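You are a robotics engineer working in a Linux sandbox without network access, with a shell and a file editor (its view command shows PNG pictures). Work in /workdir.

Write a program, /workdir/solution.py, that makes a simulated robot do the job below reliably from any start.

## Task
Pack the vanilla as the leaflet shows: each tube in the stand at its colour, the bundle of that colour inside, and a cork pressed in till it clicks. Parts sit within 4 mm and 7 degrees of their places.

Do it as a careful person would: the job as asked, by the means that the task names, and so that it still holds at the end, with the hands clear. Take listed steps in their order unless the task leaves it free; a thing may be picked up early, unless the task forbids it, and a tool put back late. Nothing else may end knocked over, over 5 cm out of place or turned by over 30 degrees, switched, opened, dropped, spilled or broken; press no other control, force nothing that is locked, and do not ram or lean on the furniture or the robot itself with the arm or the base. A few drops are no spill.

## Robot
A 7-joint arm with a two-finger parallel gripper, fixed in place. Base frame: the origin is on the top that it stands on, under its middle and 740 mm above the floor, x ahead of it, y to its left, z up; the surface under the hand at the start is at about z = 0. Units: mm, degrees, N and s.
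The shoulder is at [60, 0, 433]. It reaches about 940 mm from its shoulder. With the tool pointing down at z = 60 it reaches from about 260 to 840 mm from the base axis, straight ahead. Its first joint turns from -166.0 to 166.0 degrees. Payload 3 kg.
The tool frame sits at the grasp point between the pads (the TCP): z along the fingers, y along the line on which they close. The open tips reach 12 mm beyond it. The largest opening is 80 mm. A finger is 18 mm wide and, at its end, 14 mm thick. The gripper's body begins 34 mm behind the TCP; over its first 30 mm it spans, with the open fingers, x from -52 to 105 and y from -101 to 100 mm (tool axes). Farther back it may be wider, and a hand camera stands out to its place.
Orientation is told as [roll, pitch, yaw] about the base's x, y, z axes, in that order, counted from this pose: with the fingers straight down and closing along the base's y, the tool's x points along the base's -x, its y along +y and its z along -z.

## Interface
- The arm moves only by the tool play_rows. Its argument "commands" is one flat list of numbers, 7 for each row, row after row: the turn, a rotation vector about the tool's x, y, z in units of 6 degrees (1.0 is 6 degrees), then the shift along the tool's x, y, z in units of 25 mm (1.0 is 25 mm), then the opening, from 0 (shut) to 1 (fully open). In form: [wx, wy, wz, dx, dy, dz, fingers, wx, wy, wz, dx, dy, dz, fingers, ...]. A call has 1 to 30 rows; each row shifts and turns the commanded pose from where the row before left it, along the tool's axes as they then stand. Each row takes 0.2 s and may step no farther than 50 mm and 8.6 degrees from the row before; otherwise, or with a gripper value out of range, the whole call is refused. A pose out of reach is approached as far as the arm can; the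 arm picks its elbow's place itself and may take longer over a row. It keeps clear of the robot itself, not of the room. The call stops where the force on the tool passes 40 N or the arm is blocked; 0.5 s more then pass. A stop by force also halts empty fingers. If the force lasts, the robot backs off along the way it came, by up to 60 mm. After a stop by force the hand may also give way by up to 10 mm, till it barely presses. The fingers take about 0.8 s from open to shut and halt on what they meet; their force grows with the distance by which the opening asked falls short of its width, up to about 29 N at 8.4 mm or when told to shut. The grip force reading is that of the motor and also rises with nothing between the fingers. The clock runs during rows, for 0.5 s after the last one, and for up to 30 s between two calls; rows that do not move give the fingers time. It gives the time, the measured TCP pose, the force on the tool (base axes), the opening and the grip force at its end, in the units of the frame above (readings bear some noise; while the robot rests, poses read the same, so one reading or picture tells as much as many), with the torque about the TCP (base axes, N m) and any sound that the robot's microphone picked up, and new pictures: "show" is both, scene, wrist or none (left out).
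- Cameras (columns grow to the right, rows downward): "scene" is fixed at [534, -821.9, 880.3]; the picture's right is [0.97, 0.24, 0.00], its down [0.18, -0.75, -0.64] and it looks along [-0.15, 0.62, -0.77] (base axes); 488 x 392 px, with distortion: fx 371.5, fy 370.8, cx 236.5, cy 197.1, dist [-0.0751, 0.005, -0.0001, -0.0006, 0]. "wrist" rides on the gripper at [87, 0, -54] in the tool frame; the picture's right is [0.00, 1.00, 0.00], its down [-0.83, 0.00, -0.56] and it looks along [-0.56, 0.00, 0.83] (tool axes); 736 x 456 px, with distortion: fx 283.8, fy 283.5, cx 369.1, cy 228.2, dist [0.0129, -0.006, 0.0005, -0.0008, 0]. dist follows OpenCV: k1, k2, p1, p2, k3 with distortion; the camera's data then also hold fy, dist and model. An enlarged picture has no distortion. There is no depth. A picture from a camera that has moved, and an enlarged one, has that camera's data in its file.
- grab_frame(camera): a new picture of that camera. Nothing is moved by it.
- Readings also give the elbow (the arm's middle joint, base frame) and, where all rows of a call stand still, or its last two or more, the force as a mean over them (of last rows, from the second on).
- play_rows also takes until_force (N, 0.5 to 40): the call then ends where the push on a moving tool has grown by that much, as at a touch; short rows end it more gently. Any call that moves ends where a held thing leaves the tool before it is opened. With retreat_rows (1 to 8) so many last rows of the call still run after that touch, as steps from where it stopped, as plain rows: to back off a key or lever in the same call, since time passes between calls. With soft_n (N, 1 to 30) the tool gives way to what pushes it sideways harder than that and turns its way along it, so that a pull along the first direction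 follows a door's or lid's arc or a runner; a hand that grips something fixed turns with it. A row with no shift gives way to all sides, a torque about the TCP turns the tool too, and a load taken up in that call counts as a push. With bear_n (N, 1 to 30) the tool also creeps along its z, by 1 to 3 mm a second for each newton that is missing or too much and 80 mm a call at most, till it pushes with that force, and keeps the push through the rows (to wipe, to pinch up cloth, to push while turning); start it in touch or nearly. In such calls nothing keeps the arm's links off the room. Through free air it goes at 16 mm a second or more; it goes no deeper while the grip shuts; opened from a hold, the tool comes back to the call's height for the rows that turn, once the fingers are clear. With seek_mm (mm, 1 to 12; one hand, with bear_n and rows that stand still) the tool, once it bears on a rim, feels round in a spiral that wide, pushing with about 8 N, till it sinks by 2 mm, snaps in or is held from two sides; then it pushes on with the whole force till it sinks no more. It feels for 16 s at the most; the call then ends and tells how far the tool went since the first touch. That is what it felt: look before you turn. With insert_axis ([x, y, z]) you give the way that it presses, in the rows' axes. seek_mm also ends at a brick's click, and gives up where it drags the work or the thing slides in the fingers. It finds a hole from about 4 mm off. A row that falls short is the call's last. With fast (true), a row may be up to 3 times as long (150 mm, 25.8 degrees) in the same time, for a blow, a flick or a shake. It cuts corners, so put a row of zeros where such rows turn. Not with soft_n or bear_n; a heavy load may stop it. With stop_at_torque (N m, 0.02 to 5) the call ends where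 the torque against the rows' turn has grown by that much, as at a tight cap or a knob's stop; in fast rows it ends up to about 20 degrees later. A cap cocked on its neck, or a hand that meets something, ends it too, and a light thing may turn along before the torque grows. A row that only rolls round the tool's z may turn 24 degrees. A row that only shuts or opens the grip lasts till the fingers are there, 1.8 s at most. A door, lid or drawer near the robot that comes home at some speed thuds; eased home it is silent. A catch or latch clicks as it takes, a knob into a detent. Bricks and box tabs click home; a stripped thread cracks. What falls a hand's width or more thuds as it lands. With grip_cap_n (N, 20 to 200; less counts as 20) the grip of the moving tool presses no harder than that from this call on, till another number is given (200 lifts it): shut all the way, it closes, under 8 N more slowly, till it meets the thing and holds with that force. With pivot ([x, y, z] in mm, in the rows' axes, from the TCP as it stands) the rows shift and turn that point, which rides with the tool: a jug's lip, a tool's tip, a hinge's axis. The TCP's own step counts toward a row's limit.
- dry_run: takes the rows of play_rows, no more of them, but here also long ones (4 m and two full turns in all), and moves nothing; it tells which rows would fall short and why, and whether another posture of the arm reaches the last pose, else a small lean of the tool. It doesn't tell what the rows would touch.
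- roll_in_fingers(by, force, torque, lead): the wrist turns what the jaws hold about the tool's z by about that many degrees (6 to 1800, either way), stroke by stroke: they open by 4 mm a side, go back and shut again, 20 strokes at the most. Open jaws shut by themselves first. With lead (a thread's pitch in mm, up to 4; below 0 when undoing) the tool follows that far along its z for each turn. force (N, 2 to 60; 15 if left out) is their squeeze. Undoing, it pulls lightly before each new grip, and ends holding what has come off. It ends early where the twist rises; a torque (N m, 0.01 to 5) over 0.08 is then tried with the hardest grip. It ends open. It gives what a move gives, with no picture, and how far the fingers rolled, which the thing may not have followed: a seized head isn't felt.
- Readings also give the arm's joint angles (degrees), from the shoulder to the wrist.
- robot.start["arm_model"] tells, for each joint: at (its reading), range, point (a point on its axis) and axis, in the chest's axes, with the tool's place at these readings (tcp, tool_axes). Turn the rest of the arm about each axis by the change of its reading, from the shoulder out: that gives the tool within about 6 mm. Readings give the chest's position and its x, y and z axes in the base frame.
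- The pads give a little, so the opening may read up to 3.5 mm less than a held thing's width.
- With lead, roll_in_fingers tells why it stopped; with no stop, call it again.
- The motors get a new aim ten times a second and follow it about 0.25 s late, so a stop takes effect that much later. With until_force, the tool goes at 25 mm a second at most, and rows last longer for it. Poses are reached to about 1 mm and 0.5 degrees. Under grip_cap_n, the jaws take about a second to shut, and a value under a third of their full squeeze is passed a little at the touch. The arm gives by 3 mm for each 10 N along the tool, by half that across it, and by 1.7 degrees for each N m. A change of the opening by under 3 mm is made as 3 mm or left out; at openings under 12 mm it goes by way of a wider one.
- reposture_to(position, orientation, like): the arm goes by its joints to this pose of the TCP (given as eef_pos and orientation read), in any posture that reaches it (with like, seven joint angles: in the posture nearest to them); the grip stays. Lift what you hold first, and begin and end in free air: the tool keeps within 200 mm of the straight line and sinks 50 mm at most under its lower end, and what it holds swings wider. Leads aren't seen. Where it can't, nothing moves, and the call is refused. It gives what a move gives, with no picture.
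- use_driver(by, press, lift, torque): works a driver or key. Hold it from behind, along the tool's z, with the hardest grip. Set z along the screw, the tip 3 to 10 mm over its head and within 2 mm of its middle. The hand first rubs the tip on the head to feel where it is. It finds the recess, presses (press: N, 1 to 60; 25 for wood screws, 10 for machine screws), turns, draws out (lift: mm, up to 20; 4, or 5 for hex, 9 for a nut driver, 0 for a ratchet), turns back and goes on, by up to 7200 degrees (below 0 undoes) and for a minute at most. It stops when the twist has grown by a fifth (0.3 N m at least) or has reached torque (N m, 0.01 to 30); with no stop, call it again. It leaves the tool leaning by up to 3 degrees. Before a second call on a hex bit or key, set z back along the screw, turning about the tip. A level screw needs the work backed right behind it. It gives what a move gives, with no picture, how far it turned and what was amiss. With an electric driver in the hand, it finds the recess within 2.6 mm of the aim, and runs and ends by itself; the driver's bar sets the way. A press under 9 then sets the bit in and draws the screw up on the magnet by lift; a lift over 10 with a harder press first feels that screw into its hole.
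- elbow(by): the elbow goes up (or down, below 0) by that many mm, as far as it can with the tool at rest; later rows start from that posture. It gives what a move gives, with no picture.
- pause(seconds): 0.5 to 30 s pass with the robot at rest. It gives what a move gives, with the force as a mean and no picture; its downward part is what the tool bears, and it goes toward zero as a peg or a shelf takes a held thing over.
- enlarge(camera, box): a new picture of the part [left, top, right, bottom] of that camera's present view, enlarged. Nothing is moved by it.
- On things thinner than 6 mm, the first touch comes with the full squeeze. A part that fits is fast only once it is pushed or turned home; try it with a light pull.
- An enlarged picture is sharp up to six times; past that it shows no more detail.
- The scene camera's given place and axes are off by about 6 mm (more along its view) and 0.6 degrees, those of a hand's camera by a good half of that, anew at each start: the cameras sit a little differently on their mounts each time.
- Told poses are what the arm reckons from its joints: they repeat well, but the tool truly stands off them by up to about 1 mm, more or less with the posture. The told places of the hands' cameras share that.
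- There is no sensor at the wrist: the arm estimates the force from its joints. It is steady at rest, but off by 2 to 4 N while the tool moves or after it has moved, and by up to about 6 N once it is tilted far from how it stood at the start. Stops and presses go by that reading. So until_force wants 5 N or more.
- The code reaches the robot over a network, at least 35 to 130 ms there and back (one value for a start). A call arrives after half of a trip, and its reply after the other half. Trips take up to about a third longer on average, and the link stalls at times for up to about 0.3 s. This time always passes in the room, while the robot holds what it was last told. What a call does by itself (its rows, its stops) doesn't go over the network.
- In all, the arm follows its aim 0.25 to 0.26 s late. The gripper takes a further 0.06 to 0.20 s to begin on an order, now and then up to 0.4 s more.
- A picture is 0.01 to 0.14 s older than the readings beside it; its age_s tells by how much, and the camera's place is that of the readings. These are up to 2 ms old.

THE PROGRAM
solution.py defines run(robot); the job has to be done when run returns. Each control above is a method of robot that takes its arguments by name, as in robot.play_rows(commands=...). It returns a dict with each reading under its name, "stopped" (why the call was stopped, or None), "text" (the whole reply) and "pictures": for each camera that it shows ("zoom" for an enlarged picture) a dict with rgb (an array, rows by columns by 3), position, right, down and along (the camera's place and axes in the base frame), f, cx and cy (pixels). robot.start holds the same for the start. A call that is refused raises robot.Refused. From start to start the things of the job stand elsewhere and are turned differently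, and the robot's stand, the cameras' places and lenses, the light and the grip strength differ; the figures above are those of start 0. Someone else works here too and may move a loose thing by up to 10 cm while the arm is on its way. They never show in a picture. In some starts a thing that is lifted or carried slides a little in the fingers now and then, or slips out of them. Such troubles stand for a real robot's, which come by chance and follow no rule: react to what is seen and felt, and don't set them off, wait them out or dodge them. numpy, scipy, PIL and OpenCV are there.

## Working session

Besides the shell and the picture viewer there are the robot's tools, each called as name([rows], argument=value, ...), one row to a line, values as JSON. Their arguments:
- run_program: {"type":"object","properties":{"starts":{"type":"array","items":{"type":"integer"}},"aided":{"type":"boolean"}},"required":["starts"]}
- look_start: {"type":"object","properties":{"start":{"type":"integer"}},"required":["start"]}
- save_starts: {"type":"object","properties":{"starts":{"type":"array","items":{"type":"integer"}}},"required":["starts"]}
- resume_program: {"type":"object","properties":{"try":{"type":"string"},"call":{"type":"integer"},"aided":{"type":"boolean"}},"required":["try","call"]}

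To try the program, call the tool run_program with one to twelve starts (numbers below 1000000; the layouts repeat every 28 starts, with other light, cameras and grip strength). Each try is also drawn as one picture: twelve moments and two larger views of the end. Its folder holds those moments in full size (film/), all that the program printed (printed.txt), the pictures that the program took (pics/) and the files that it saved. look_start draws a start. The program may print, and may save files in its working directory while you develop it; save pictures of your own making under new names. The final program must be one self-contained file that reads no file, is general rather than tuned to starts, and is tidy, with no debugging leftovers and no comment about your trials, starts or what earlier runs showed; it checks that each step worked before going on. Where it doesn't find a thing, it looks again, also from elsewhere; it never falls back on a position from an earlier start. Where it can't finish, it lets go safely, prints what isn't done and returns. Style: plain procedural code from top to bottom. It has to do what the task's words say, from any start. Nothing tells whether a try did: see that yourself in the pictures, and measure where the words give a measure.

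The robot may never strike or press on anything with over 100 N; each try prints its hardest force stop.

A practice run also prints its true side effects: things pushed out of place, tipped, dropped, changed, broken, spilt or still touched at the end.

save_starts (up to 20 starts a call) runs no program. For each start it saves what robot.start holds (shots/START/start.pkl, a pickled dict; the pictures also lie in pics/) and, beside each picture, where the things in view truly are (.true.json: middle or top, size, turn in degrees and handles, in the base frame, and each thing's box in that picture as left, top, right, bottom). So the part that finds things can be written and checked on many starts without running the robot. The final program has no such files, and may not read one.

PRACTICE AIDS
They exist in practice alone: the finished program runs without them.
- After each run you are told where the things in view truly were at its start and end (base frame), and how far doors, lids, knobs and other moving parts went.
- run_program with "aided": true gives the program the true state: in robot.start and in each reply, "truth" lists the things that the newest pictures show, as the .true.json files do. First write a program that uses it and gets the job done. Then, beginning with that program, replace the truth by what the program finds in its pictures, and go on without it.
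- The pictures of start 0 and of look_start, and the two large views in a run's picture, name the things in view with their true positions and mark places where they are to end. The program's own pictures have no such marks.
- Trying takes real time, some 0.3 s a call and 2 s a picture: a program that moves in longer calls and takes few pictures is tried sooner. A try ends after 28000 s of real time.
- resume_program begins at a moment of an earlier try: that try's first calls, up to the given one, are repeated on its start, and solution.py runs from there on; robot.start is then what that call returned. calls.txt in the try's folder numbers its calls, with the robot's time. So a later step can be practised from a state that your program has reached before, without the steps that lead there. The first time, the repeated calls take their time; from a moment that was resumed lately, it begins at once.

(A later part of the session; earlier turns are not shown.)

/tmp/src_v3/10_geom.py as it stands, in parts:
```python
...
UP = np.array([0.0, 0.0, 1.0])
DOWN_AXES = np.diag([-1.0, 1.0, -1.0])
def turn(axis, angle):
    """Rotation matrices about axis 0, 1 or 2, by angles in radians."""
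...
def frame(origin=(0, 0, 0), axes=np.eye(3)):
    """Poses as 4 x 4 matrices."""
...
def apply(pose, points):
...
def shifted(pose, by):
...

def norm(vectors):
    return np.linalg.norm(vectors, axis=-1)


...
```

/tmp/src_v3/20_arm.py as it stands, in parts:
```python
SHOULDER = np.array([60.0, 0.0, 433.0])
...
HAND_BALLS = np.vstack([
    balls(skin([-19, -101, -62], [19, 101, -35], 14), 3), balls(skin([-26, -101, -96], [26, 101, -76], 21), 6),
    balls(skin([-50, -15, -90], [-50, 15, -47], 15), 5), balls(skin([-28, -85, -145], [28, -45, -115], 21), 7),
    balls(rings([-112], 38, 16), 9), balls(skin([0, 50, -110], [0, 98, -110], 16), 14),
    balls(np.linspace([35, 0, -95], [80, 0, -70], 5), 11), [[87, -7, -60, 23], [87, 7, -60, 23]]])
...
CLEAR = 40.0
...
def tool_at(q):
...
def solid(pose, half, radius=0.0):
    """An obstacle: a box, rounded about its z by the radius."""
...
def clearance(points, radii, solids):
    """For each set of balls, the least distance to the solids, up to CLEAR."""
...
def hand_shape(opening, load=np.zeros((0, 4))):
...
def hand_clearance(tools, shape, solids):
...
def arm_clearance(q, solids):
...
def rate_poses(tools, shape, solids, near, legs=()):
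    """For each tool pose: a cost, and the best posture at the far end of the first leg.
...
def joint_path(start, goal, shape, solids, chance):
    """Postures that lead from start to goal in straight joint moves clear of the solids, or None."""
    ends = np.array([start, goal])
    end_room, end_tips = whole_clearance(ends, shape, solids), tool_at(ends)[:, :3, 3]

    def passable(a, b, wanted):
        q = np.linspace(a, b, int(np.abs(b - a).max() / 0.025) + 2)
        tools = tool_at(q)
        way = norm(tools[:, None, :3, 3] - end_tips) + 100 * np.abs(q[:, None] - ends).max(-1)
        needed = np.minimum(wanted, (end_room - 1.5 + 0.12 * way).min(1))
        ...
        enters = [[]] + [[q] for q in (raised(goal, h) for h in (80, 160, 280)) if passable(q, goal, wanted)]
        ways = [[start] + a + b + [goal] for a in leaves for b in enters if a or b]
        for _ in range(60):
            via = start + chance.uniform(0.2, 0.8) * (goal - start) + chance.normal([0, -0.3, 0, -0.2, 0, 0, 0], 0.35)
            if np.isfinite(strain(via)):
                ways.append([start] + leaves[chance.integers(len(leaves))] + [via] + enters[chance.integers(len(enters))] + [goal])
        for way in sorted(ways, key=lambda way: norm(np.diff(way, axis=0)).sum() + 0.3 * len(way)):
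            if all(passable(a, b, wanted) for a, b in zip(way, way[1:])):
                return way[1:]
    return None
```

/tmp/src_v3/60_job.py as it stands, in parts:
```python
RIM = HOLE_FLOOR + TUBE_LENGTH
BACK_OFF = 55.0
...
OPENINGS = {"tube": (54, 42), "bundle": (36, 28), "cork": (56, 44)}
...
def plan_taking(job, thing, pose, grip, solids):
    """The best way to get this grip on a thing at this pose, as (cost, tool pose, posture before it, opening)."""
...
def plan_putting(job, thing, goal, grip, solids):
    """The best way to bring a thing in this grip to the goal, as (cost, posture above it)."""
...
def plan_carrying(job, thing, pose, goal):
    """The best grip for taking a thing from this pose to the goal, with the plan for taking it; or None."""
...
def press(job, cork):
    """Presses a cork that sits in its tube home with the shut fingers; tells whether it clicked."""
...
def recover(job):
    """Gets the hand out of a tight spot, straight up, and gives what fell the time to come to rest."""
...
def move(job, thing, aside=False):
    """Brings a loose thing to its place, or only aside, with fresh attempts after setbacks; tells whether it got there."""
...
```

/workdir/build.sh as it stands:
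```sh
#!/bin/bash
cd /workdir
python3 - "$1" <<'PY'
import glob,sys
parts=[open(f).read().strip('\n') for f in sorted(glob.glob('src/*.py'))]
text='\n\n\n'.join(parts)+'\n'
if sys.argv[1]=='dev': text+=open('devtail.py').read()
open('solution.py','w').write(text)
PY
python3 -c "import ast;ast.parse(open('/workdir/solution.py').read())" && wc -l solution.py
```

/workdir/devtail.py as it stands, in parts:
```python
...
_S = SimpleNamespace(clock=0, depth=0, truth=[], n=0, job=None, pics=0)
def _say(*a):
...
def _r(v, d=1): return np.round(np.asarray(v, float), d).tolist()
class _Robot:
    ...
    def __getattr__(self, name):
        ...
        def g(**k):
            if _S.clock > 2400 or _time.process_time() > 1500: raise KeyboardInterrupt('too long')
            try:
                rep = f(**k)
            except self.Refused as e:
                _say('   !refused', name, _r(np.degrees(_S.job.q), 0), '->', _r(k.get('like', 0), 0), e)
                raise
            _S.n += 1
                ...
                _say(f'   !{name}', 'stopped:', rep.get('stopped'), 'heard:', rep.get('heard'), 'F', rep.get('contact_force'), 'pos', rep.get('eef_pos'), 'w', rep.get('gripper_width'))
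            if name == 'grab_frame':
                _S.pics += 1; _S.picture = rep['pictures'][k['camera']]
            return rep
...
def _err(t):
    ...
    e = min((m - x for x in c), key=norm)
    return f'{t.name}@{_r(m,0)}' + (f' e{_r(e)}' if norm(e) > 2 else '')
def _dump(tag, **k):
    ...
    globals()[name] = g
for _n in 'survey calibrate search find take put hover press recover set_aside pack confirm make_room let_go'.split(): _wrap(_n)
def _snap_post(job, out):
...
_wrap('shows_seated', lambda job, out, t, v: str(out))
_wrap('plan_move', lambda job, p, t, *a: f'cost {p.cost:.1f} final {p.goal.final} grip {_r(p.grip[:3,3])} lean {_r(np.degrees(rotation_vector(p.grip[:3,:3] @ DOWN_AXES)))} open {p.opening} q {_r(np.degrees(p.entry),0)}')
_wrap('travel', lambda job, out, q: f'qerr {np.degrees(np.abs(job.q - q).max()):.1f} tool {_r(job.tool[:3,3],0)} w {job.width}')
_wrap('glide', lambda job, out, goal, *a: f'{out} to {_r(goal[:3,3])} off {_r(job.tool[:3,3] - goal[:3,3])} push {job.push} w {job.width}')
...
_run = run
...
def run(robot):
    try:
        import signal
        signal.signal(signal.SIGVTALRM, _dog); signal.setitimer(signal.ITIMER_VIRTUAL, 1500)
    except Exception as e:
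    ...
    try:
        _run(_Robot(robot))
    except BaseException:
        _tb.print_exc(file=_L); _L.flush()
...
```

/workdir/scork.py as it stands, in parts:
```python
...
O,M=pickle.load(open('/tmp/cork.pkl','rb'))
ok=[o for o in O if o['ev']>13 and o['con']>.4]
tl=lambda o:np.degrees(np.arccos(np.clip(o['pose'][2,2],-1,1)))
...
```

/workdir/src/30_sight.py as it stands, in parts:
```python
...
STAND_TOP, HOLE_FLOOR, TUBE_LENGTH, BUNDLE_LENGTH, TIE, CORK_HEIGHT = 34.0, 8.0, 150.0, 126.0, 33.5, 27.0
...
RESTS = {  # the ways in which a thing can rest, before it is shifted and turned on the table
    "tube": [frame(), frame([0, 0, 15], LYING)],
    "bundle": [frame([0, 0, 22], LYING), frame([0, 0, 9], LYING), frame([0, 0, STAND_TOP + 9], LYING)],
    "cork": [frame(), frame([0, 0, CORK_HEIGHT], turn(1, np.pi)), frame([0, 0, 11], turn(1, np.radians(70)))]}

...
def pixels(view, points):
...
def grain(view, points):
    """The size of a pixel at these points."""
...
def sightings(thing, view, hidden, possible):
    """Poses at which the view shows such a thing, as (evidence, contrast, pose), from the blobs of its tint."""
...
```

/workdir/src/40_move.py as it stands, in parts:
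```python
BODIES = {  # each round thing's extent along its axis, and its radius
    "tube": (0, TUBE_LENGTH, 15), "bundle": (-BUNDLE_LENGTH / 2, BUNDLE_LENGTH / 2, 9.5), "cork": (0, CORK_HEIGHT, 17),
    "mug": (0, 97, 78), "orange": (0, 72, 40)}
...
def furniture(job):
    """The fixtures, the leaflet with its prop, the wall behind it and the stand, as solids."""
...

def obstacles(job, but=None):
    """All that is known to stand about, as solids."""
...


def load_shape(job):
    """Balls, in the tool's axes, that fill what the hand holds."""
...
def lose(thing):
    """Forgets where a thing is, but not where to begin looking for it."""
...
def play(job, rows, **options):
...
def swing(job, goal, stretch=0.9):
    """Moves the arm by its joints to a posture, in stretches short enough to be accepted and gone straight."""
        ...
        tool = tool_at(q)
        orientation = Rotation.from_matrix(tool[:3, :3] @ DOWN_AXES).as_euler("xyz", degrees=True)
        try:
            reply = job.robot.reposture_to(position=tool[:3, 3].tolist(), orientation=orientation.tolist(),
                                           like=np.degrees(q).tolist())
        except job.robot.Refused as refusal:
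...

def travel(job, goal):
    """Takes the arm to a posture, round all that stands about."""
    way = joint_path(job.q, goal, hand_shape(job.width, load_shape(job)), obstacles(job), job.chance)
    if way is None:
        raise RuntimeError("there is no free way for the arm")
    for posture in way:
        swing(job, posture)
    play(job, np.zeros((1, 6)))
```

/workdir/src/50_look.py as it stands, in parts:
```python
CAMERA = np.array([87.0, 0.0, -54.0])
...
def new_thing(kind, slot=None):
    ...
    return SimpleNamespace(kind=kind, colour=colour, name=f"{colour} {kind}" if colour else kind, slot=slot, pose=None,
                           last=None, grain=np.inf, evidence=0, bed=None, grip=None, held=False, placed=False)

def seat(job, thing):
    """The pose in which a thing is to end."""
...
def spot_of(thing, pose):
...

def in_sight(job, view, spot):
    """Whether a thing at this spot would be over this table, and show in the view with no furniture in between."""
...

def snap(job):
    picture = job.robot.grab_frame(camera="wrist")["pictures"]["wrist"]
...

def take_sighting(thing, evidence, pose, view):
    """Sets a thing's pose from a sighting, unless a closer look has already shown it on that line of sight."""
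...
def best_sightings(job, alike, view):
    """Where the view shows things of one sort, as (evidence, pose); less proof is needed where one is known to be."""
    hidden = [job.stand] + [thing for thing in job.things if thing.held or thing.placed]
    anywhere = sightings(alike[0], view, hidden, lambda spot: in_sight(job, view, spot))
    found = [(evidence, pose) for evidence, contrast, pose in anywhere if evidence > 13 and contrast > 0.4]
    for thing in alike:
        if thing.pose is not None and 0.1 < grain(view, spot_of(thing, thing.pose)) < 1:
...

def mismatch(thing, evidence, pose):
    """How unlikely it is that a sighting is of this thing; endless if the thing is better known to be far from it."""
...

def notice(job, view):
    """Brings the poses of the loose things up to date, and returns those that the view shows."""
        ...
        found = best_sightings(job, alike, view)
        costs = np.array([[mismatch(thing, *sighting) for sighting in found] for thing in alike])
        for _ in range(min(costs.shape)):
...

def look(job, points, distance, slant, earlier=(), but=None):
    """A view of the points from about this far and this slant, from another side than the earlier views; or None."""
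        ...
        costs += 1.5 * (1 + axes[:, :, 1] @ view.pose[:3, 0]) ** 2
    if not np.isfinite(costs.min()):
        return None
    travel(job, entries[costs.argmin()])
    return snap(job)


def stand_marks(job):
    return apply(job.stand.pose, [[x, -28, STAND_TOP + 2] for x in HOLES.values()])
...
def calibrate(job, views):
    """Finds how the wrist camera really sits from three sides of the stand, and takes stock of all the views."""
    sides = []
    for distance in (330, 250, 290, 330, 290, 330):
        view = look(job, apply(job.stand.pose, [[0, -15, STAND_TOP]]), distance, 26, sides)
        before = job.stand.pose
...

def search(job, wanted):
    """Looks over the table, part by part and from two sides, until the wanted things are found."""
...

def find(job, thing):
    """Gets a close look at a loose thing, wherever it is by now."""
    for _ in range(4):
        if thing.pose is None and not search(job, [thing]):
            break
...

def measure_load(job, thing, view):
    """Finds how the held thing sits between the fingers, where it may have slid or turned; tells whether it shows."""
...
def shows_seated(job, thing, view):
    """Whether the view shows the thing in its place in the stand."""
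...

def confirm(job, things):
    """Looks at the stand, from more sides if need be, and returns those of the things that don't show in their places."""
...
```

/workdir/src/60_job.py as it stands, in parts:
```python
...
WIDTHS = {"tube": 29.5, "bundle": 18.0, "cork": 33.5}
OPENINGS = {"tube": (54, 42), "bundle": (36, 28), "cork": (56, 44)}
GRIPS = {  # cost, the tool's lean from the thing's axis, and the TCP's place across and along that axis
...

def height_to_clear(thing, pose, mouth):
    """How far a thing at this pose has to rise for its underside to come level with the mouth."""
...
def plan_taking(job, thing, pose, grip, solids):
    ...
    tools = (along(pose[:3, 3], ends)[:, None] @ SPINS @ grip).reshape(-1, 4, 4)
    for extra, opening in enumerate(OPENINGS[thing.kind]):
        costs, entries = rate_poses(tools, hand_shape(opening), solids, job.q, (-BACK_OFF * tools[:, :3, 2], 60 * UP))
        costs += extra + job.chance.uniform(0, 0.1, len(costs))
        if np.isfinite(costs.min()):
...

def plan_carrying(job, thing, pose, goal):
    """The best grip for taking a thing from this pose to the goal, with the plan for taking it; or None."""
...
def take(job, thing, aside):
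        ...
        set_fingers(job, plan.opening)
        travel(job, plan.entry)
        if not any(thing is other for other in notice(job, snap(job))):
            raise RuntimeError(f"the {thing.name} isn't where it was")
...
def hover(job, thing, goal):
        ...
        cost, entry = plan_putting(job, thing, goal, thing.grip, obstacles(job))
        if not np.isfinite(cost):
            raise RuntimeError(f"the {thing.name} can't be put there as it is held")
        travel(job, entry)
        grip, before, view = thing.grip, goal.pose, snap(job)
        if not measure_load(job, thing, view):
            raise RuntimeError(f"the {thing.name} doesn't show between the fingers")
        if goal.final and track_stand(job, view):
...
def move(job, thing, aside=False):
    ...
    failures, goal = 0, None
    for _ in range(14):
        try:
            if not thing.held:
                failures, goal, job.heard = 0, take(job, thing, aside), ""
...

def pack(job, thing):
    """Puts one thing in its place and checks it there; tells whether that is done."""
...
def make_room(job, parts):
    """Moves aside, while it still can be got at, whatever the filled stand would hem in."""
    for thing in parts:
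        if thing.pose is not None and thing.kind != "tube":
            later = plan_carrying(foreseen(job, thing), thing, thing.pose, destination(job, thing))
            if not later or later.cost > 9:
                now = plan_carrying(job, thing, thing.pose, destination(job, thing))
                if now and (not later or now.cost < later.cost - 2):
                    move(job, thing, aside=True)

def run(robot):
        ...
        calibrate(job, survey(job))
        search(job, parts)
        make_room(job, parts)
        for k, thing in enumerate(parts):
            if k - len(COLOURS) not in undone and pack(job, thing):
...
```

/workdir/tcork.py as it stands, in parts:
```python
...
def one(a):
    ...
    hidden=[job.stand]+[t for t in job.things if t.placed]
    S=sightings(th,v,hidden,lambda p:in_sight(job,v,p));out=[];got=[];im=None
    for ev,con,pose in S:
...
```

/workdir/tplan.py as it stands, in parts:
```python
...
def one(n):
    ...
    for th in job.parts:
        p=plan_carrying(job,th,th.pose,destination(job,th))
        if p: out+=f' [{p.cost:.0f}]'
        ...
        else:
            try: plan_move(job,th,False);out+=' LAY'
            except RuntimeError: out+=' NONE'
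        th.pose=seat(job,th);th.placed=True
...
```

```bash
cd /workdir; python3 - <<'E'
def cut(s,a,b,new):
    i=s.index(a);j=s.index(b,i) if b else len(s)
    return s[:i]+new+s[j:]
p='src/10_geom.py';s=open(p).read()
s=s.replace('''def norm(vectors):''','''def roll_pitch_yaw(axes):
    yaw = np.arctan2(axes[1, 0], axes[0, 0])
    rest = turn(2, -yaw) @ axes
    return np.degrees([np.arctan2(-rest[1, 2], rest[1, 1]), np.arctan2(-rest[2, 0], rest[0, 0]), yaw])


def norm(vectors):''')
open(p,'w').write(s)

p='src/30_sight.py';s=open(p).read()
s=s.replace("frame([0, 0, 11], turn(1, np.radians(70)))","frame([0, 0, 10], turn(1, np.radians(65)))")
open(p,'w').write(s)

p='src/40_move.py';s=open(p).read()
s=cut(s,'def obstacles','def load_shape','''def body(kind, pose):
    low, high, radius = BODIES[kind]
    return solid(pose @ frame([0, 0, (low + high) / 2]), [0, 0, (high - low) / 2], radius)


def obstacles(job, but=None):
    """All that is known to stand about, as solids."""
    solids = furniture(job)
    for thing in job.things:
        if thing.bed is not None:
            solids += [solid(thing.bed @ frame([0, 0, 3]), [60, 30, 4])]
            solids += [solid(thing.bed @ frame([x, 0, 7]), [7, 34, 7]) for x in (-TIE, TIE)]
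        if thing.pose is not None and not thing.held and thing is not but:
            solids.append(body(thing.kind, thing.pose))
    return solids


''')
s=s.replace('''        orientation = Rotation.from_matrix(tool[:3, :3] @ DOWN_AXES).as_euler("xyz", degrees=True)
        try:
            reply = job.robot.reposture_to(position=tool[:3, 3].tolist(), orientation=orientation.tolist(),
                                           like=np.degrees(q).tolist())''','''        try:
            reply = job.robot.reposture_to(position=tool[:3, 3].tolist(), like=np.degrees(q).tolist(),
                                           orientation=roll_pitch_yaw(tool[:3, :3] @ DOWN_AXES).tolist())''')
s=cut(s,'def travel',None,'''def travel(job, goal):
    """Takes the arm to a posture, round all that stands about; tells whether there was a free way."""
    way = joint_path(job.q, goal, hand_shape(job.width, load_shape(job)), obstacles(job), job.chance)
    for posture in way:
        swing(job, posture)
    return bool(way) and play(job, np.zeros((1, 6)))
''')
open(p,'w').write(s)

p='src/20_arm.py';s=open(p).read()
s=s.replace("clear of the solids, or None.","clear of the solids; none if there is no way.").replace("                return way[1:]\n    return None","                return way[1:]\n    return []")
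open(p,'w').write(s)

p='src/50_look.py';s=open(p).read()
s=s.replace("last=None, grain=np.inf, evidence=0, bed=None,","last=None, grain=np.inf, evidence=0, views=[], bed=None,")
s=cut(s,'def in_sight','def snap','''def in_sight(job, view, thing, spot):
    """Whether such a thing at this spot would be over this table and show well in the view."""
    x, y, _ = apply(np.linalg.inv(job.leaflet.pose), [spot])[0]
    sight = view.pose[:3, 3] - spot
    framed = (np.abs(pixels(view, spot) - view.centre) < view.centre).all() and grain(view, spot) < 2.4
    screens = [body(other.kind, other.pose) for other in job.things
               if other.placed or thing.kind == "cork" and other.colour and other.pose is not None]
    return (norm(spot[:2]) < 1080 and abs(x) < 720 and y > -650 and framed and sight[2] > 0.42 * norm(sight)
            and clearance(np.linspace(spot, spot + sight, 80), 0.0, furniture(job) + screens) > 0)


''')
s=s.replace('''    hidden = [job.stand] + [thing for thing in job.things if thing.held or thing.placed]
    anywhere = sightings(alike[0], view, hidden, lambda spot: in_sight(job, view, spot))
    found = [(evidence, pose) for evidence, contrast, pose in anywhere if evidence > 13 and contrast > 0.4]
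''','''    hidden, enough = [job.stand] + [thing for thing in job.things if thing.placed], PROOF.get(alike[0].kind, (13, 0.4))
    anywhere = sightings(alike[0], view, hidden, lambda spot: in_sight(job, view, alike[0], spot))
    found = [(evidence, pose) for evidence, contrast, pose in anywhere if evidence > enough[0] and contrast > enough[1]]
''')
s=s.replace("HUES = ",'PROOF = {"cork": (17, 0.5)}\nHUES = ')
s=cut(s,'def mismatch','def notice','''def mismatch(job, view, thing, evidence, pose):
    """How unlikely it is that a sighting is of this thing; endless if the thing is better known to be far from it."""
    if thing.pose is None:
        return 30 - evidence / 100
    spot = spot_of(thing, thing.pose)
    distance = norm(spot_of(thing, pose) - spot)
    if distance < 25:
        return distance / 10 - evidence / 10
    if thing.kind == "cork" and not (distance < 130 and in_sight(job, view, thing, spot)):
        return np.inf
    return distance / 10 + 40 + thing.evidence - evidence if evidence > thing.evidence * (0.5 if distance < 130 else 1) else np.inf


''')
s=s.replace("mismatch(thing, *sighting)","mismatch(job, view, thing, *sighting)")
s=cut(s,'def look','def stand_marks','''def look(job, points, distance, slant, earlier, but=None):
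    """A view of the points from about this far and this slant, or None; it joins the earlier views, and differs from them."""
    points, solids = np.array(points, float), obstacles(job)
    bearings, slants = (grid.ravel() for grid in np.meshgrid(np.radians(np.arange(0, 360, 15)), np.radians([-12, 0, 14])))
    axes = turn(2, bearings) @ turn(1, -np.radians(slant - 26) - slants) @ DOWN_AXES
    eyes = points.mean(0) - distance * axes @ turn(1, np.radians(-26)) @ UP
    costs, entries = rate_poses(frame(eyes - axes @ CAMERA, axes), hand_shape(job.width, load_shape(job)), solids, job.q)
    lines = points[:, None] + np.linspace(0.06, 0.9, 24)[:, None] * (eyes[:, None, None] - points[:, None])
    costs += 6 * (clearance(lines, 0.0, obstacles(job, but)) < 4).mean(1) + 3 * np.abs(slants) + job.chance.uniform(0, 0.2, len(costs))
    for camera in earlier[-3:]:
        costs += 1.5 * (1 + axes[:, :, 1] @ camera[:3, 0]) ** 2
    for k in np.argsort(costs)[:3]:
        if np.isfinite(costs[k]) and travel(job, entries[k]):
            view = snap(job)
            earlier.append(view.pose)
            return view
    return None


''')
s=s.replace('''    sides = []
    for distance in (330, 250, 290, 330, 290, 330):
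        view = look(job, apply(job.stand.pose, [[0, -15, STAND_TOP]]), distance, 26, sides)''','''    sides, earlier = [], []
    for distance in (330, 250, 290, 330, 290, 330):
        view = look(job, apply(job.stand.pose, [[0, -15, STAND_TOP]]), distance, 26, earlier)''')
s=cut(s,'def search','def measure_load','''def inspect(job, thing):
    """Tells whether a close look shows a loose thing about where it is thought to be; if not, it counts as lost."""
    for distance in (250, 350, 280):
        view = look(job, [spot_of(thing, thing.pose)], distance, 34, thing.views, thing)
        if view and any(thing is other for other in notice(job, view)) and grain(view, spot_of(thing, thing.pose)) < 1.35:
            return True
    lose(thing)
    return False


def find(job, thing):
    """Gets a close look at a loose thing, if need be by going over the table part by part; tells whether it showed."""
    if thing.pose is not None and inspect(job, thing):
        return True
    spots = apply(job.leaflet.pose, [[x, y, 0] for x in (-450, -150, 150, 450) for y in (-440, -150)] + [[-380, 80, 0], [380, 80, 0]])
    start = job.stand.pose[:3, 3] if thing.last is None else thing.last * [1, 1, 0]
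    places = [(spot, []) for spot in [start, *sorted(spots, key=lambda spot: norm(spot - start))]]
    for spot, earlier in places[:1] + 2 * places:
        view = look(job, [spot + 40 * UP], 380, 32, earlier)
        if view:
            notice(job, view)
        if thing.pose is not None and inspect(job, thing):
            return True
    return False


''')
s=cut(s,'def confirm',None,'''def confirm(job, thing):
    """Looks at the stand, from more sides if need be, and tells whether the thing shows in its place."""
    earlier = []
    for distance in (310, 280, 350):
        spot = spot_of(thing, seat(job, thing)) + TIE * UP * (thing.kind == "bundle")
        view = look(job, np.vstack([stand_marks(job), spot, spot]), distance, 36, earlier, thing)
        if view:
            notice(job, view)
            if shows_seated(job, thing, view):
                return True
    return False
''')
open(p,'w').write(s)

p='src/60_job.py';s=open(p).read()
s=cut(s,'OPENINGS =','def height_to_clear','''OPENINGS = {"tube": (54, 42, 37), "bundle": (36, 28, 24), "cork": (56, 44, 40)}
GRIPS = {  # cost, the tool's lean from the thing's axis, and the TCP's place across and along that axis
    "tube": [(abs(lean) / 30, lean, 0, 128) for lean in (0, -15, -30, -42, -54)]
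            + [(2 + abs(lean + 50) / 20, lean, -3, 122) for lean in (-45, -60, -75)]
            + [(3, -48, -7, 139), (4, -62, -3, 104), (5, -75, -3, 92), (6, -90, -3, 75), (7, -90, -3, 45)],
    "bundle": [(extra + abs(lean + 45) / 20, lean, across, height) for lean in (-45, -33, -60, -75, -90)
               for extra, across, height in ((0, -8.5, 34), (2, -6, 50), (3, -6, 12))],
    "cork": [(abs(lean) / 25, lean, 0, 25) for lean in (0, 15, -15, 30, -30, 45, -45)]
            + [(1.5 + abs(lean) / 25, lean, -2 * np.sign(lean), 22) for lean in (20, -20, 35, -35, 50, -50, 65, -65)]}
SPARE_GRIPS = {  # grips that serve only to bring a thing to a better place
    "tube": [(5 + abs(height - 75) / 25 + abs(abs(lean) - 80) / 40, lean, 3 * np.sign(lean), height)
             for lean in (-120, -105, -90, -75, -60, -45, 45, 60, 75, 90, 105, 120) for height in (15, 35, 55, 75, 95, 115, 135)],
    "bundle": [(4 + abs(height) / 25, lean, 8 * np.sign(lean), height)
               for lean in (-90, -70, -50, 50, 70, 90) for height in (-34, -12, 0, 22, 34)],
    "cork": [(3 + abs(abs(lean) - 120) / 20, lean, -2 * np.sign(lean), 10) for lean in (-140, -128, -115, 115, 128, 140)]
            + [(5, lean, -2 * np.sign(lean), 19) for lean in (-105, -90, -78, 78, 90, 105)] + [(7, 180, 0, 11)]}


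def destination(job, thing):
    """Where a thing goes: its pose, the height of the mouth that it enters, and how low the TCP may go."""
    return SimpleNamespace(pose=seat(job, thing), mouth=STAND_TOP if thing.kind == "tube" else RIM,
                           lowest=RIM + 19 if thing.kind == "bundle" else 0, final=True, cost=0)


''')
s=s.replace('''    for extra, opening in enumerate(OPENINGS[thing.kind]):
        costs, entries = rate_poses(tools, hand_shape(opening), solids, job.q, (-BACK_OFF * tools[:, :3, 2], 60 * UP))
        costs += extra + job''','''    for extra, opening in enumerate(OPENINGS[thing.kind]):
        costs, entries = rate_poses(tools, hand_shape(opening), solids, job.q, (-BACK_OFF * tools[:, :3, 2], 60 * UP))
        costs += extra ** 2 + job''')
s=cut(s,'def plan_carrying','def take','''def plan_carrying(job, thing, pose, goals):
    """The best grip for taking a thing from this pose to one of the goals, with the plan for taking it; or None."""
    solids, best, plan = obstacles(job, thing), np.inf, None
    for cost, lean, across, height in sorted(GRIPS[thing.kind] + ([] if goals[0].final else SPARE_GRIPS[thing.kind])):
        grip = frame([across, 0, height], turn(1, np.radians(lean)) @ DOWN_AXES)
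        if cost + 4 > best or hand_clearance(grip, HAND_BALLS, [body(thing.kind, np.eye(4))]) < -3:
            continue
        taking, tool, entry, opening = plan_taking(job, thing, pose, grip, solids)
        for goal in goals:
            total = cost + taking + goal.cost
            if total + 1 < best:
                total += plan_putting(job, thing, goal, grip, solids)[0]
                if total < best:
                    best, plan = total, SimpleNamespace(cost=total, grip=grip, tool=tool, entry=entry, opening=opening, goal=goal)
    return plan


def layovers(job, thing):
    """Free places on the table, well within reach, where a thing may be put down to be taken anew; the best first."""
    spots = apply(job.leaflet.pose, job.chance.uniform([-480, -480, 0], [480, -40, 0], (400, 3)))
    room = clearance(spots[:, None] + 5 * UP, 140.0, obstacles(job)[1:])
    spots = spots[np.argsort(np.abs(norm(spots - SHOULDER * [1, 1, 0]) - 480) - 4 * room)[:7]]
    goals = []
    for (extra, rest), spot in itertools.product(LAYOVER_RESTS[thing.kind], spots):
        pose = frame(spot, turn(2, job.chance.uniform(0, 2 * np.pi))) @ RESTS[thing.kind][rest]
        middle = apply(pose, [np.mean(BODIES[thing.kind][:2]) * UP])[0]
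        goals.append(SimpleNamespace(pose=shifted(pose, (spot - middle) * [1, 1, 0]), mouth=15, lowest=18, final=False, cost=extra))
    return goals


def foreseen(job, thing):
    """The job as it will stand when it is this thing's turn."""
    turn_of = [other is thing for other in job.things].index(True)
    earlier = [SimpleNamespace(**{**vars(other), "pose": seat(job, other)}) for other in job.things[:turn_of]]
    return SimpleNamespace(**{**vars(job), "things": earlier + job.things[turn_of:]})


def plan_move(job, thing, aside):
    """A plan that brings a loose thing to its place, or else to a layover; or None."""
    direct = None if aside else plan_carrying(job, thing, thing.pose, [destination(job, thing)])
    return direct or plan_carrying(job, thing, thing.pose, layovers(job, thing))


def clear_way(job, thing):
    """Moves aside the loose part that most keeps the hand from this thing."""
    others = [other for other in job.things if other.slot and other.pose is not None and not other.placed and other is not thing]
    rest = [one for one in job.things if not any(one is other for other in others)]
    plan = plan_move(SimpleNamespace(**{**vars(job), "things": rest}), thing, False)
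    if plan and others:
        tools, shape = np.array([plan.tool, tool_at(plan.entry)]), hand_shape(plan.opening)
        room = [min(*hand_clearance(tools, shape, solids), arm_clearance(plan.entry, solids))
                for solids in ([body(other.kind, other.pose)] for other in others)]
        move(job, others[np.argmin(room)], aside=True)


''')
s=s.replace('''SPARE_GRIPS = {''','''LAYOVER_RESTS = {"tube": ((0, 0), (4, 1)), "bundle": ((0, 1),), "cork": ((0, 0), (4, 2), (12, 1))}  # cost and index in RESTS
SPARE_GRIPS = {''')
s=s.replace('''    find(job, thing)
    for _ in range(4):
        plan = plan_move(job, thing, aside)
        held_at''','''    if not find(job, thing):
        raise LookupError(f"the {thing.name} is nowhere to be seen")
    for _ in range(4):
        plan = plan_move(job, thing, aside)
        if not plan:
            if not aside:
                clear_way(job, thing)
            raise RuntimeError(f"the hand couldn't get at the {thing.name}")
        held_at''')
s=s.replace('''        travel(job, plan.entry)
''','''        if not travel(job, plan.entry):
            raise RuntimeError(f"there is no free way to the {thing.name}")
''')
s=s.replace('''        if not np.isfinite(cost):
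            raise RuntimeError(f"the {thing.name} can't be put there as it is held")
        travel(job, entry)
''','''        if not (np.isfinite(cost) and travel(job, entry)):
            raise RuntimeError(f"the {thing.name} can't be brought there as it is held")
''')
s=s.replace("if not measure_load(job, thing, view):\n            raise","if not measure_load(job, thing, view) and goal.final:\n            raise")
s=s.replace('''    if not np.isfinite(costs.min()):
        raise RuntimeError("the hand can't get over the cork")
    travel(job, entries[costs.argmin()])
''','''    if not (np.isfinite(costs.min()) and travel(job, entries[costs.argmin()])):
        raise RuntimeError("the hand can't get over the cork")
''')
s=s.replace("    for _ in range(14):\n        try:\n            if not thing.held:","    for _ in range(6 if aside else 14):\n        try:\n            if not thing.held:")
s=cut(s,'def pack','def run','''def lies_home(job, thing):
    """Tells whether a thing that is nowhere else to be seen is in its place after all."""
    thing.pose, thing.placed = seat(job, thing), True
    if not confirm(job, thing):
        lose(thing)
    return thing.placed


def pack(job, thing):
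    """Puts one thing in its place and checks it there; tells whether that is done."""
    for _ in range(5):
        try:
            if not (thing.placed or move(job, thing) or thing.pose is None and lies_home(job, thing)):
                break
            if thing.kind == "cork" and ("snap" in job.heard or press(job, thing)):
                confirm(job, thing)
                return True
            if not confirm(job, thing):
                lose(thing)
            elif thing.kind != "cork":
                return True
        except RuntimeError as trouble:
            print(f"Setback: {trouble}.")
            recover(job)
    return False


def make_room(job, thing):
    """Moves a thing aside, while it still can be got at, if the filled stand would hem it in."""
    goals = [destination(job, thing)]
    later = plan_carrying(foreseen(job, thing), thing, thing.pose, goals)
    if not later or later.cost > 9:
        now = plan_carrying(job, thing, thing.pose, goals)
        if now and (not later or now.cost < later.cost - 2):
            move(job, thing, aside=True)


''')
s=s.replace('''        search(job, parts)
        make_room(job, parts)
''','''        for thing in parts:
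            if thing.pose is None:
                find(job, thing)
        for thing in parts:
            if thing.pose is not None and thing.kind != "tube":
                make_room(job, thing)
''')
open(p,'w').write(s)
E
sed -n '/^def set_aside/,/^def let_go/p' src/60_job.py
```

```text
def set_aside(job, thing):
    """Puts the held thing down on a free part of the table."""
    for layover in layovers(job, thing):
        if np.isfinite(plan_putting(job, thing, layover, thing.grip, obstacles(job))[0]):
            return put(job, thing, layover)
    raise RuntimeError(f"there is no place to put the {thing.name} down")


def let_go(job, thing):
```

```bash
cd /workdir; python3 - <<'E'
p='src/60_job.py';s=open(p).read()
s=s.replace("-2 * np.sign(lean)","2 * np.sign(lean)")
s=s.replace('''            if thing.kind == "cork" and ("snap" in job.heard or press(job, thing)):
                confirm(job, thing)
                return True
            if not confirm(job, thing):
                lose(thing)
            elif thing.kind != "cork":
                return True
''','''            clicked = thing.kind == "cork" and ("snap" in job.heard or press(job, thing))
            seen = confirm(job, thing)
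            if clicked or seen and thing.kind != "cork":
                return True
            if not seen:
                lose(thing)
''')
s=s.replace("        move(job, others[np.argmin(room)], aside=True)","        if min(room) < CLEAR:\n            move(job, others[np.argmin(room)], aside=True)")
open(p,'w').write(s)
s=open('devtail.py').read()
s=s.replace("'survey calibrate search find take put hover press recover set_aside pack confirm make_room let_go'","'survey calibrate inspect find take put hover press recover set_aside pack confirm let_go clear_way lies_home'")
s=s.replace("lambda job, p, t, *a: f'cost","lambda job, p, t, *a: 'None' if p is None else f'cost").replace("final {p.goal.final} grip","final {p.goal.final} to {_r(p.goal.pose[:3,3],0)} up {p.goal.pose[2,2]:.1f} grip")
s=s.replace("f'qerr {np","f'{out} qerr {np")
s=s.replace("return f'{t.name}@{_r(m,0)}' + (","return f'{t.name}@{_r(m,0)}' + (f't{np.degrees(np.arccos(np.clip(t.pose[2,2],-1,1))):.0f}' if t.kind in ('cork','tube') and t.pose[2,2] < .97 else '') + (")
s=s.replace('''            if name == 'grab_frame':''','''            held = [t for t in _S.job.things if t.held] if _S.job else []
            if held and name in ('play_rows', 'reposture_to') and rep['gripper_width'] > 6 and _S.job.opening == 0:
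                t = held[0]
                if not hasattr(t, 'drop'): t.drop = _S.rng.choice([1, 1, 2, 2, 3]) if _S.rng.random() < _DROPS.get(t.kind, 0) else -1
                t.drop -= 1
                if t.drop == 0:
                    self.r.play_rows(commands=[0, 0, 0, 0, 0, 0, (rep['gripper_width'] + 14) / 80]); rep = self.r.play_rows(commands=[0.] * 7); _S.n += 2
                    _say('   !TEST DROP', t.name, rep['eef_pos']); print('drop', t.name, _r(rep['eef_pos'], 0))
            if name == 'grab_frame':''')
s=s.replace("_S.clock > 2400 or _time.process_time() > 1500","_S.clock > 3000 or _time.process_time() > 900").replace("ITIMER_VIRTUAL, 1500","ITIMER_VIRTUAL, 1000")
s=s.replace("    try:\n        _run(_Robot(robot))","    _S.rng = np.random.default_rng(int(sum(robot.start['eef_pos']) * 10) + int(robot.start['pictures']['wrist']['rgb'].sum()))\n    try:\n        _run(_Robot(robot))")
open('devtail.py','w').write(s)
s=open('build.sh').read()
s=s.replace('python3 - "$1"','python3 - "$1" "${2:-dict()}"').replace("text+=open('devtail.py').read()","text+=open('devtail.py').read()+'_DROPS = '+sys.argv[2]+'\\n'")
open('build.sh','w').write(s)
s=open('tplan.py').read()
s=s.replace("plan_carrying(job,th,th.pose,destination(job,th))","plan_carrying(job,th,th.pose,[destination(job,th)])").replace("""            try: plan_move(job,th,False);out+=' LAY'
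            except RuntimeError: out+=' NONE'""","            out+=' LAY' if plan_move(job,th,False) else ' NONE'")
open('tplan.py','w').write(s)
s=open('tcork.py').read()
s=s.replace("in_sight(job,v,","in_sight(job,v,th,").replace("o['ev']>13 and o['con']>.4","o['ev']>17 and o['con']>.5");open('tcork.py','w').write(s)
s=open('scork.py').read()
s=s.replace("o['ev']>13 and o['con']>.4","o['ev']>17 and o['con']>.5");open('scork.py','w').write(s)
E
export OMP_NUM_THREADS=1 OPENBLAS_NUM_THREADS=1; python3 - <<'E'
from lib import *
for k in GRIPS:
    for G in (GRIPS,SPARE_GRIPS):
        bad=[(l,h,round(float(c))) for _,l,a,h in G[k] if (c:=hand_clearance(frame([a,0,h],turn(1,np.radians(l))@DOWN_AXES),HAND_BALLS,[body(k,np.eye(4))]))<1]
        print(k,len(G[k]),bad)
for a in np.random.default_rng(0).uniform(-180,180,(5,3)).tolist()+[[20,90,30],[20,-90,30]]:
    m=Rotation.from_euler('xyz',a,degrees=True).as_matrix();print(np.abs(Rotation.from_euler('xyz',roll_pitch_yaw(m),degrees=True).as_matrix()-m).max().round(9),end=' ')
E
time timeout 400 python3 tplan.py
```

```text
tube 13 []
tube 84 [(-120, 95, -13), (-120, 115, -25), (-120, 135, -25), (-60, 15, -1), (-60, 35, -1), (-60, 55, -1), (-60, 75, -1), (-45, 15, -19), (-45, 35, -19), (-45, 55, -19), (-45, 75, -11), (-45, 95, -2), (-45, 115, 0), (45, 15, -22), (45, 35, -20), (45, 55, -14), (45, 75, -2), (45, 95, -2), (45, 115, 0), (60, 15, -25), (60, 35, -25), (60, 55, -13), (120, 75, -1), (120, 95, -1), (120, 115, -1), (120, 135, -1)]
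bundle 15 [(-33, 12, -1)]
bundle 30 [(-50, -34, -3), (-50, -12, -3), (-50, 0, 1), (50, -34, -15)]
cork 15 []
cork 13 []
0.0 0.0 0.0 0.0 0.0 0.0 0.0 0: [1] 0 [3] 0 [3] 0 [3] 0 | [6] -45 [6] -45 [6] -45 [6] -45 | [3] 0 [3] 0 [3] 0 [4] -15 | 9s
1: [4] 0 [3] -42 [5] -15 [1] 0 | [6] -45 [6] -45 [6] -45 [6] -45 | [5] 30 [5] -30 [4] -15 [4] -15 | 7s
2: [1] 0 [1] 0 [1] -15 [2] -30 | [6] -45 [6] -45 [6] -45 [6] -45 | [3] 0 [4] 0 [3] 0 [3] 0 | 4s
3: [1] 0 [3] 0 [2] 0 [1] 0 | [6] -45 [6] -60 [6] -45 [6] -45 | [2] 0 [5] -15 [3] 0 [3] -15 | 6s
4: [3] 0 [1] 0 [3] 0 [3] 0 | [6] -90 [6] -60 [6] -90 [6] -45 | [3] 0 [3] 0 [4] 0 [4] -15 | 7s
5: [2] 0 [4] 0 [12] -75h92 [3] 0 | [6] -45 [6] -45 [6] -45 [6] -45 | [3] 0 [4] 0 [4] 0 [4] 15 | 8s
6: [1] 0 [1] 0 [3] 0 [1] 0 | [6] -45 [6] -45 [6] -45 [6] -45 | [2] 0 [3] 0 [2] 0 [2] 0 | 6s
7: [1] 0 [2] 0 [3] 0 [4] 0 | [6] -90 [6] -45 [11] -90h12 [6] -45 | [4] 0 [3] 0 [3] 0 [3] 0 | 5s
8: [3] -15 [3] 0 [3] 0 [3] 0 | [6] -45 [6] -45 [6] -45 [6] -45 | [5] -30 [4] 0 NONE [3] 0 | 8s
9: [3] -15 [4] -15 [3] 0 [1] 0 | [6] -45 [7] -75 [6] -45 [6] -90 | [5] 15 [4] -15 [3] 0 [3] 0 | 5s
10: [3] 0 [3] 0 [4] -15 [3] 0 | [6] -45 [6] -90 [6] -45 [6] -90 | [5] -15 [4] -15 [4] -15 [3] 0 | 6s
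11: [1] 0 [1] 0 [1] 0 [1] 0 | [7] -60 [7] -75 [6] -60 [6] -60 | [2] 0 [2] 0 [5] -15 [3] 0 | 6s
12: [1] 0 [3] 0 [5] -15 [4] 0 | [6] -45 [6] -45 [6] -45 [6] -45 | [3] 0 [3] 0 [4] 15 [5] 0 | 5s
13: [1] 0 [3] 0 [3] -15 [3] 0 | [6] -45 [6] -45 [6] -45 [6] -45 | [3] 0 [3] 0 [4] -15 [5] 30 | 7s
14: [3] 0 [3] 0 [2] 0 [1] 0 | [6] -45 [6] -45 [6] -45 [6] -45 | [3] 0 [3] 0 [3] 0 [3] 0 | 7s
15: [1] -15 [1] 0 [1] 0 [3] -42 | [7] -60 [7] -45 [6] -45 [7] -60 | [3] 0 [3] 0 [3] 0 [3] 0 | 5s
16: [1] 0 [3] 0 [5] -42 [3] -15 | [6] -45 [6] -45 [6] -45 [6] -45 | [3] 0 [3] 0 [4] 15 [4] 0 | 7s
17 no leaflet
18: [3] 0 [2] 0 [1] 0 [1] 0 | [6] -45 [9] -90 [6] -45 [7] -60 | [4] 0 [5] 0 [3] 0 [4] 0 | 7s
19: [1] 0 [1] 0 [1] 0 [4] -48h139 | [6] -60 [7] -75 [6] -60 [7] -90 | [3] 0 [3] 0 [4] 0 [3] 0 | 10s
20 no leaflet
21: [1] 0 [1] 0 [1] 0 [3] 0 | [6] -90 [6] -45 [6] -45 [6] -45 | [3] 0 [4] 0 [2] 0 [3] -15 | 4s
22: [1] 0 [1] 0 [1] 0 [1] 0 | [6] -45 [6] -45 [6] -45 [7] -60 | [3] 0 [4] 0 [5] 45 [3] 0 | 6s
23: [4] -15 [4] -15 [5] -15 [3] 0 | [6] -45 [6] -45 [6] -45 [6] -45 | [5] -30 [4] -15 [3] 0 [3] 0 | 8s
24: [1] 0 [1] 0 [1] 0 [1] 0 | [6] -60 [6] -60 [6] -60 [6] -45 | [3] 0 [3] 0 [3] 0 [3] 0 | 7s
25: [1] 0 [3] -30 [1] -15 [1] 0 | [6] -45 [6] -60 [6] -45 [6] -45 | [4] 15 [3] 0 [4] 0 [3] 0 | 5s
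26 no leaflet
27 no leaflet
real	1m21.191s
user	2m34.477s
sys	0m1.308s
```

```bash
cd /workdir; ./build.sh dev "dict(tube=0.22, bundle=0.22, cork=0.3)"
```

```text
1419 solution.py
```

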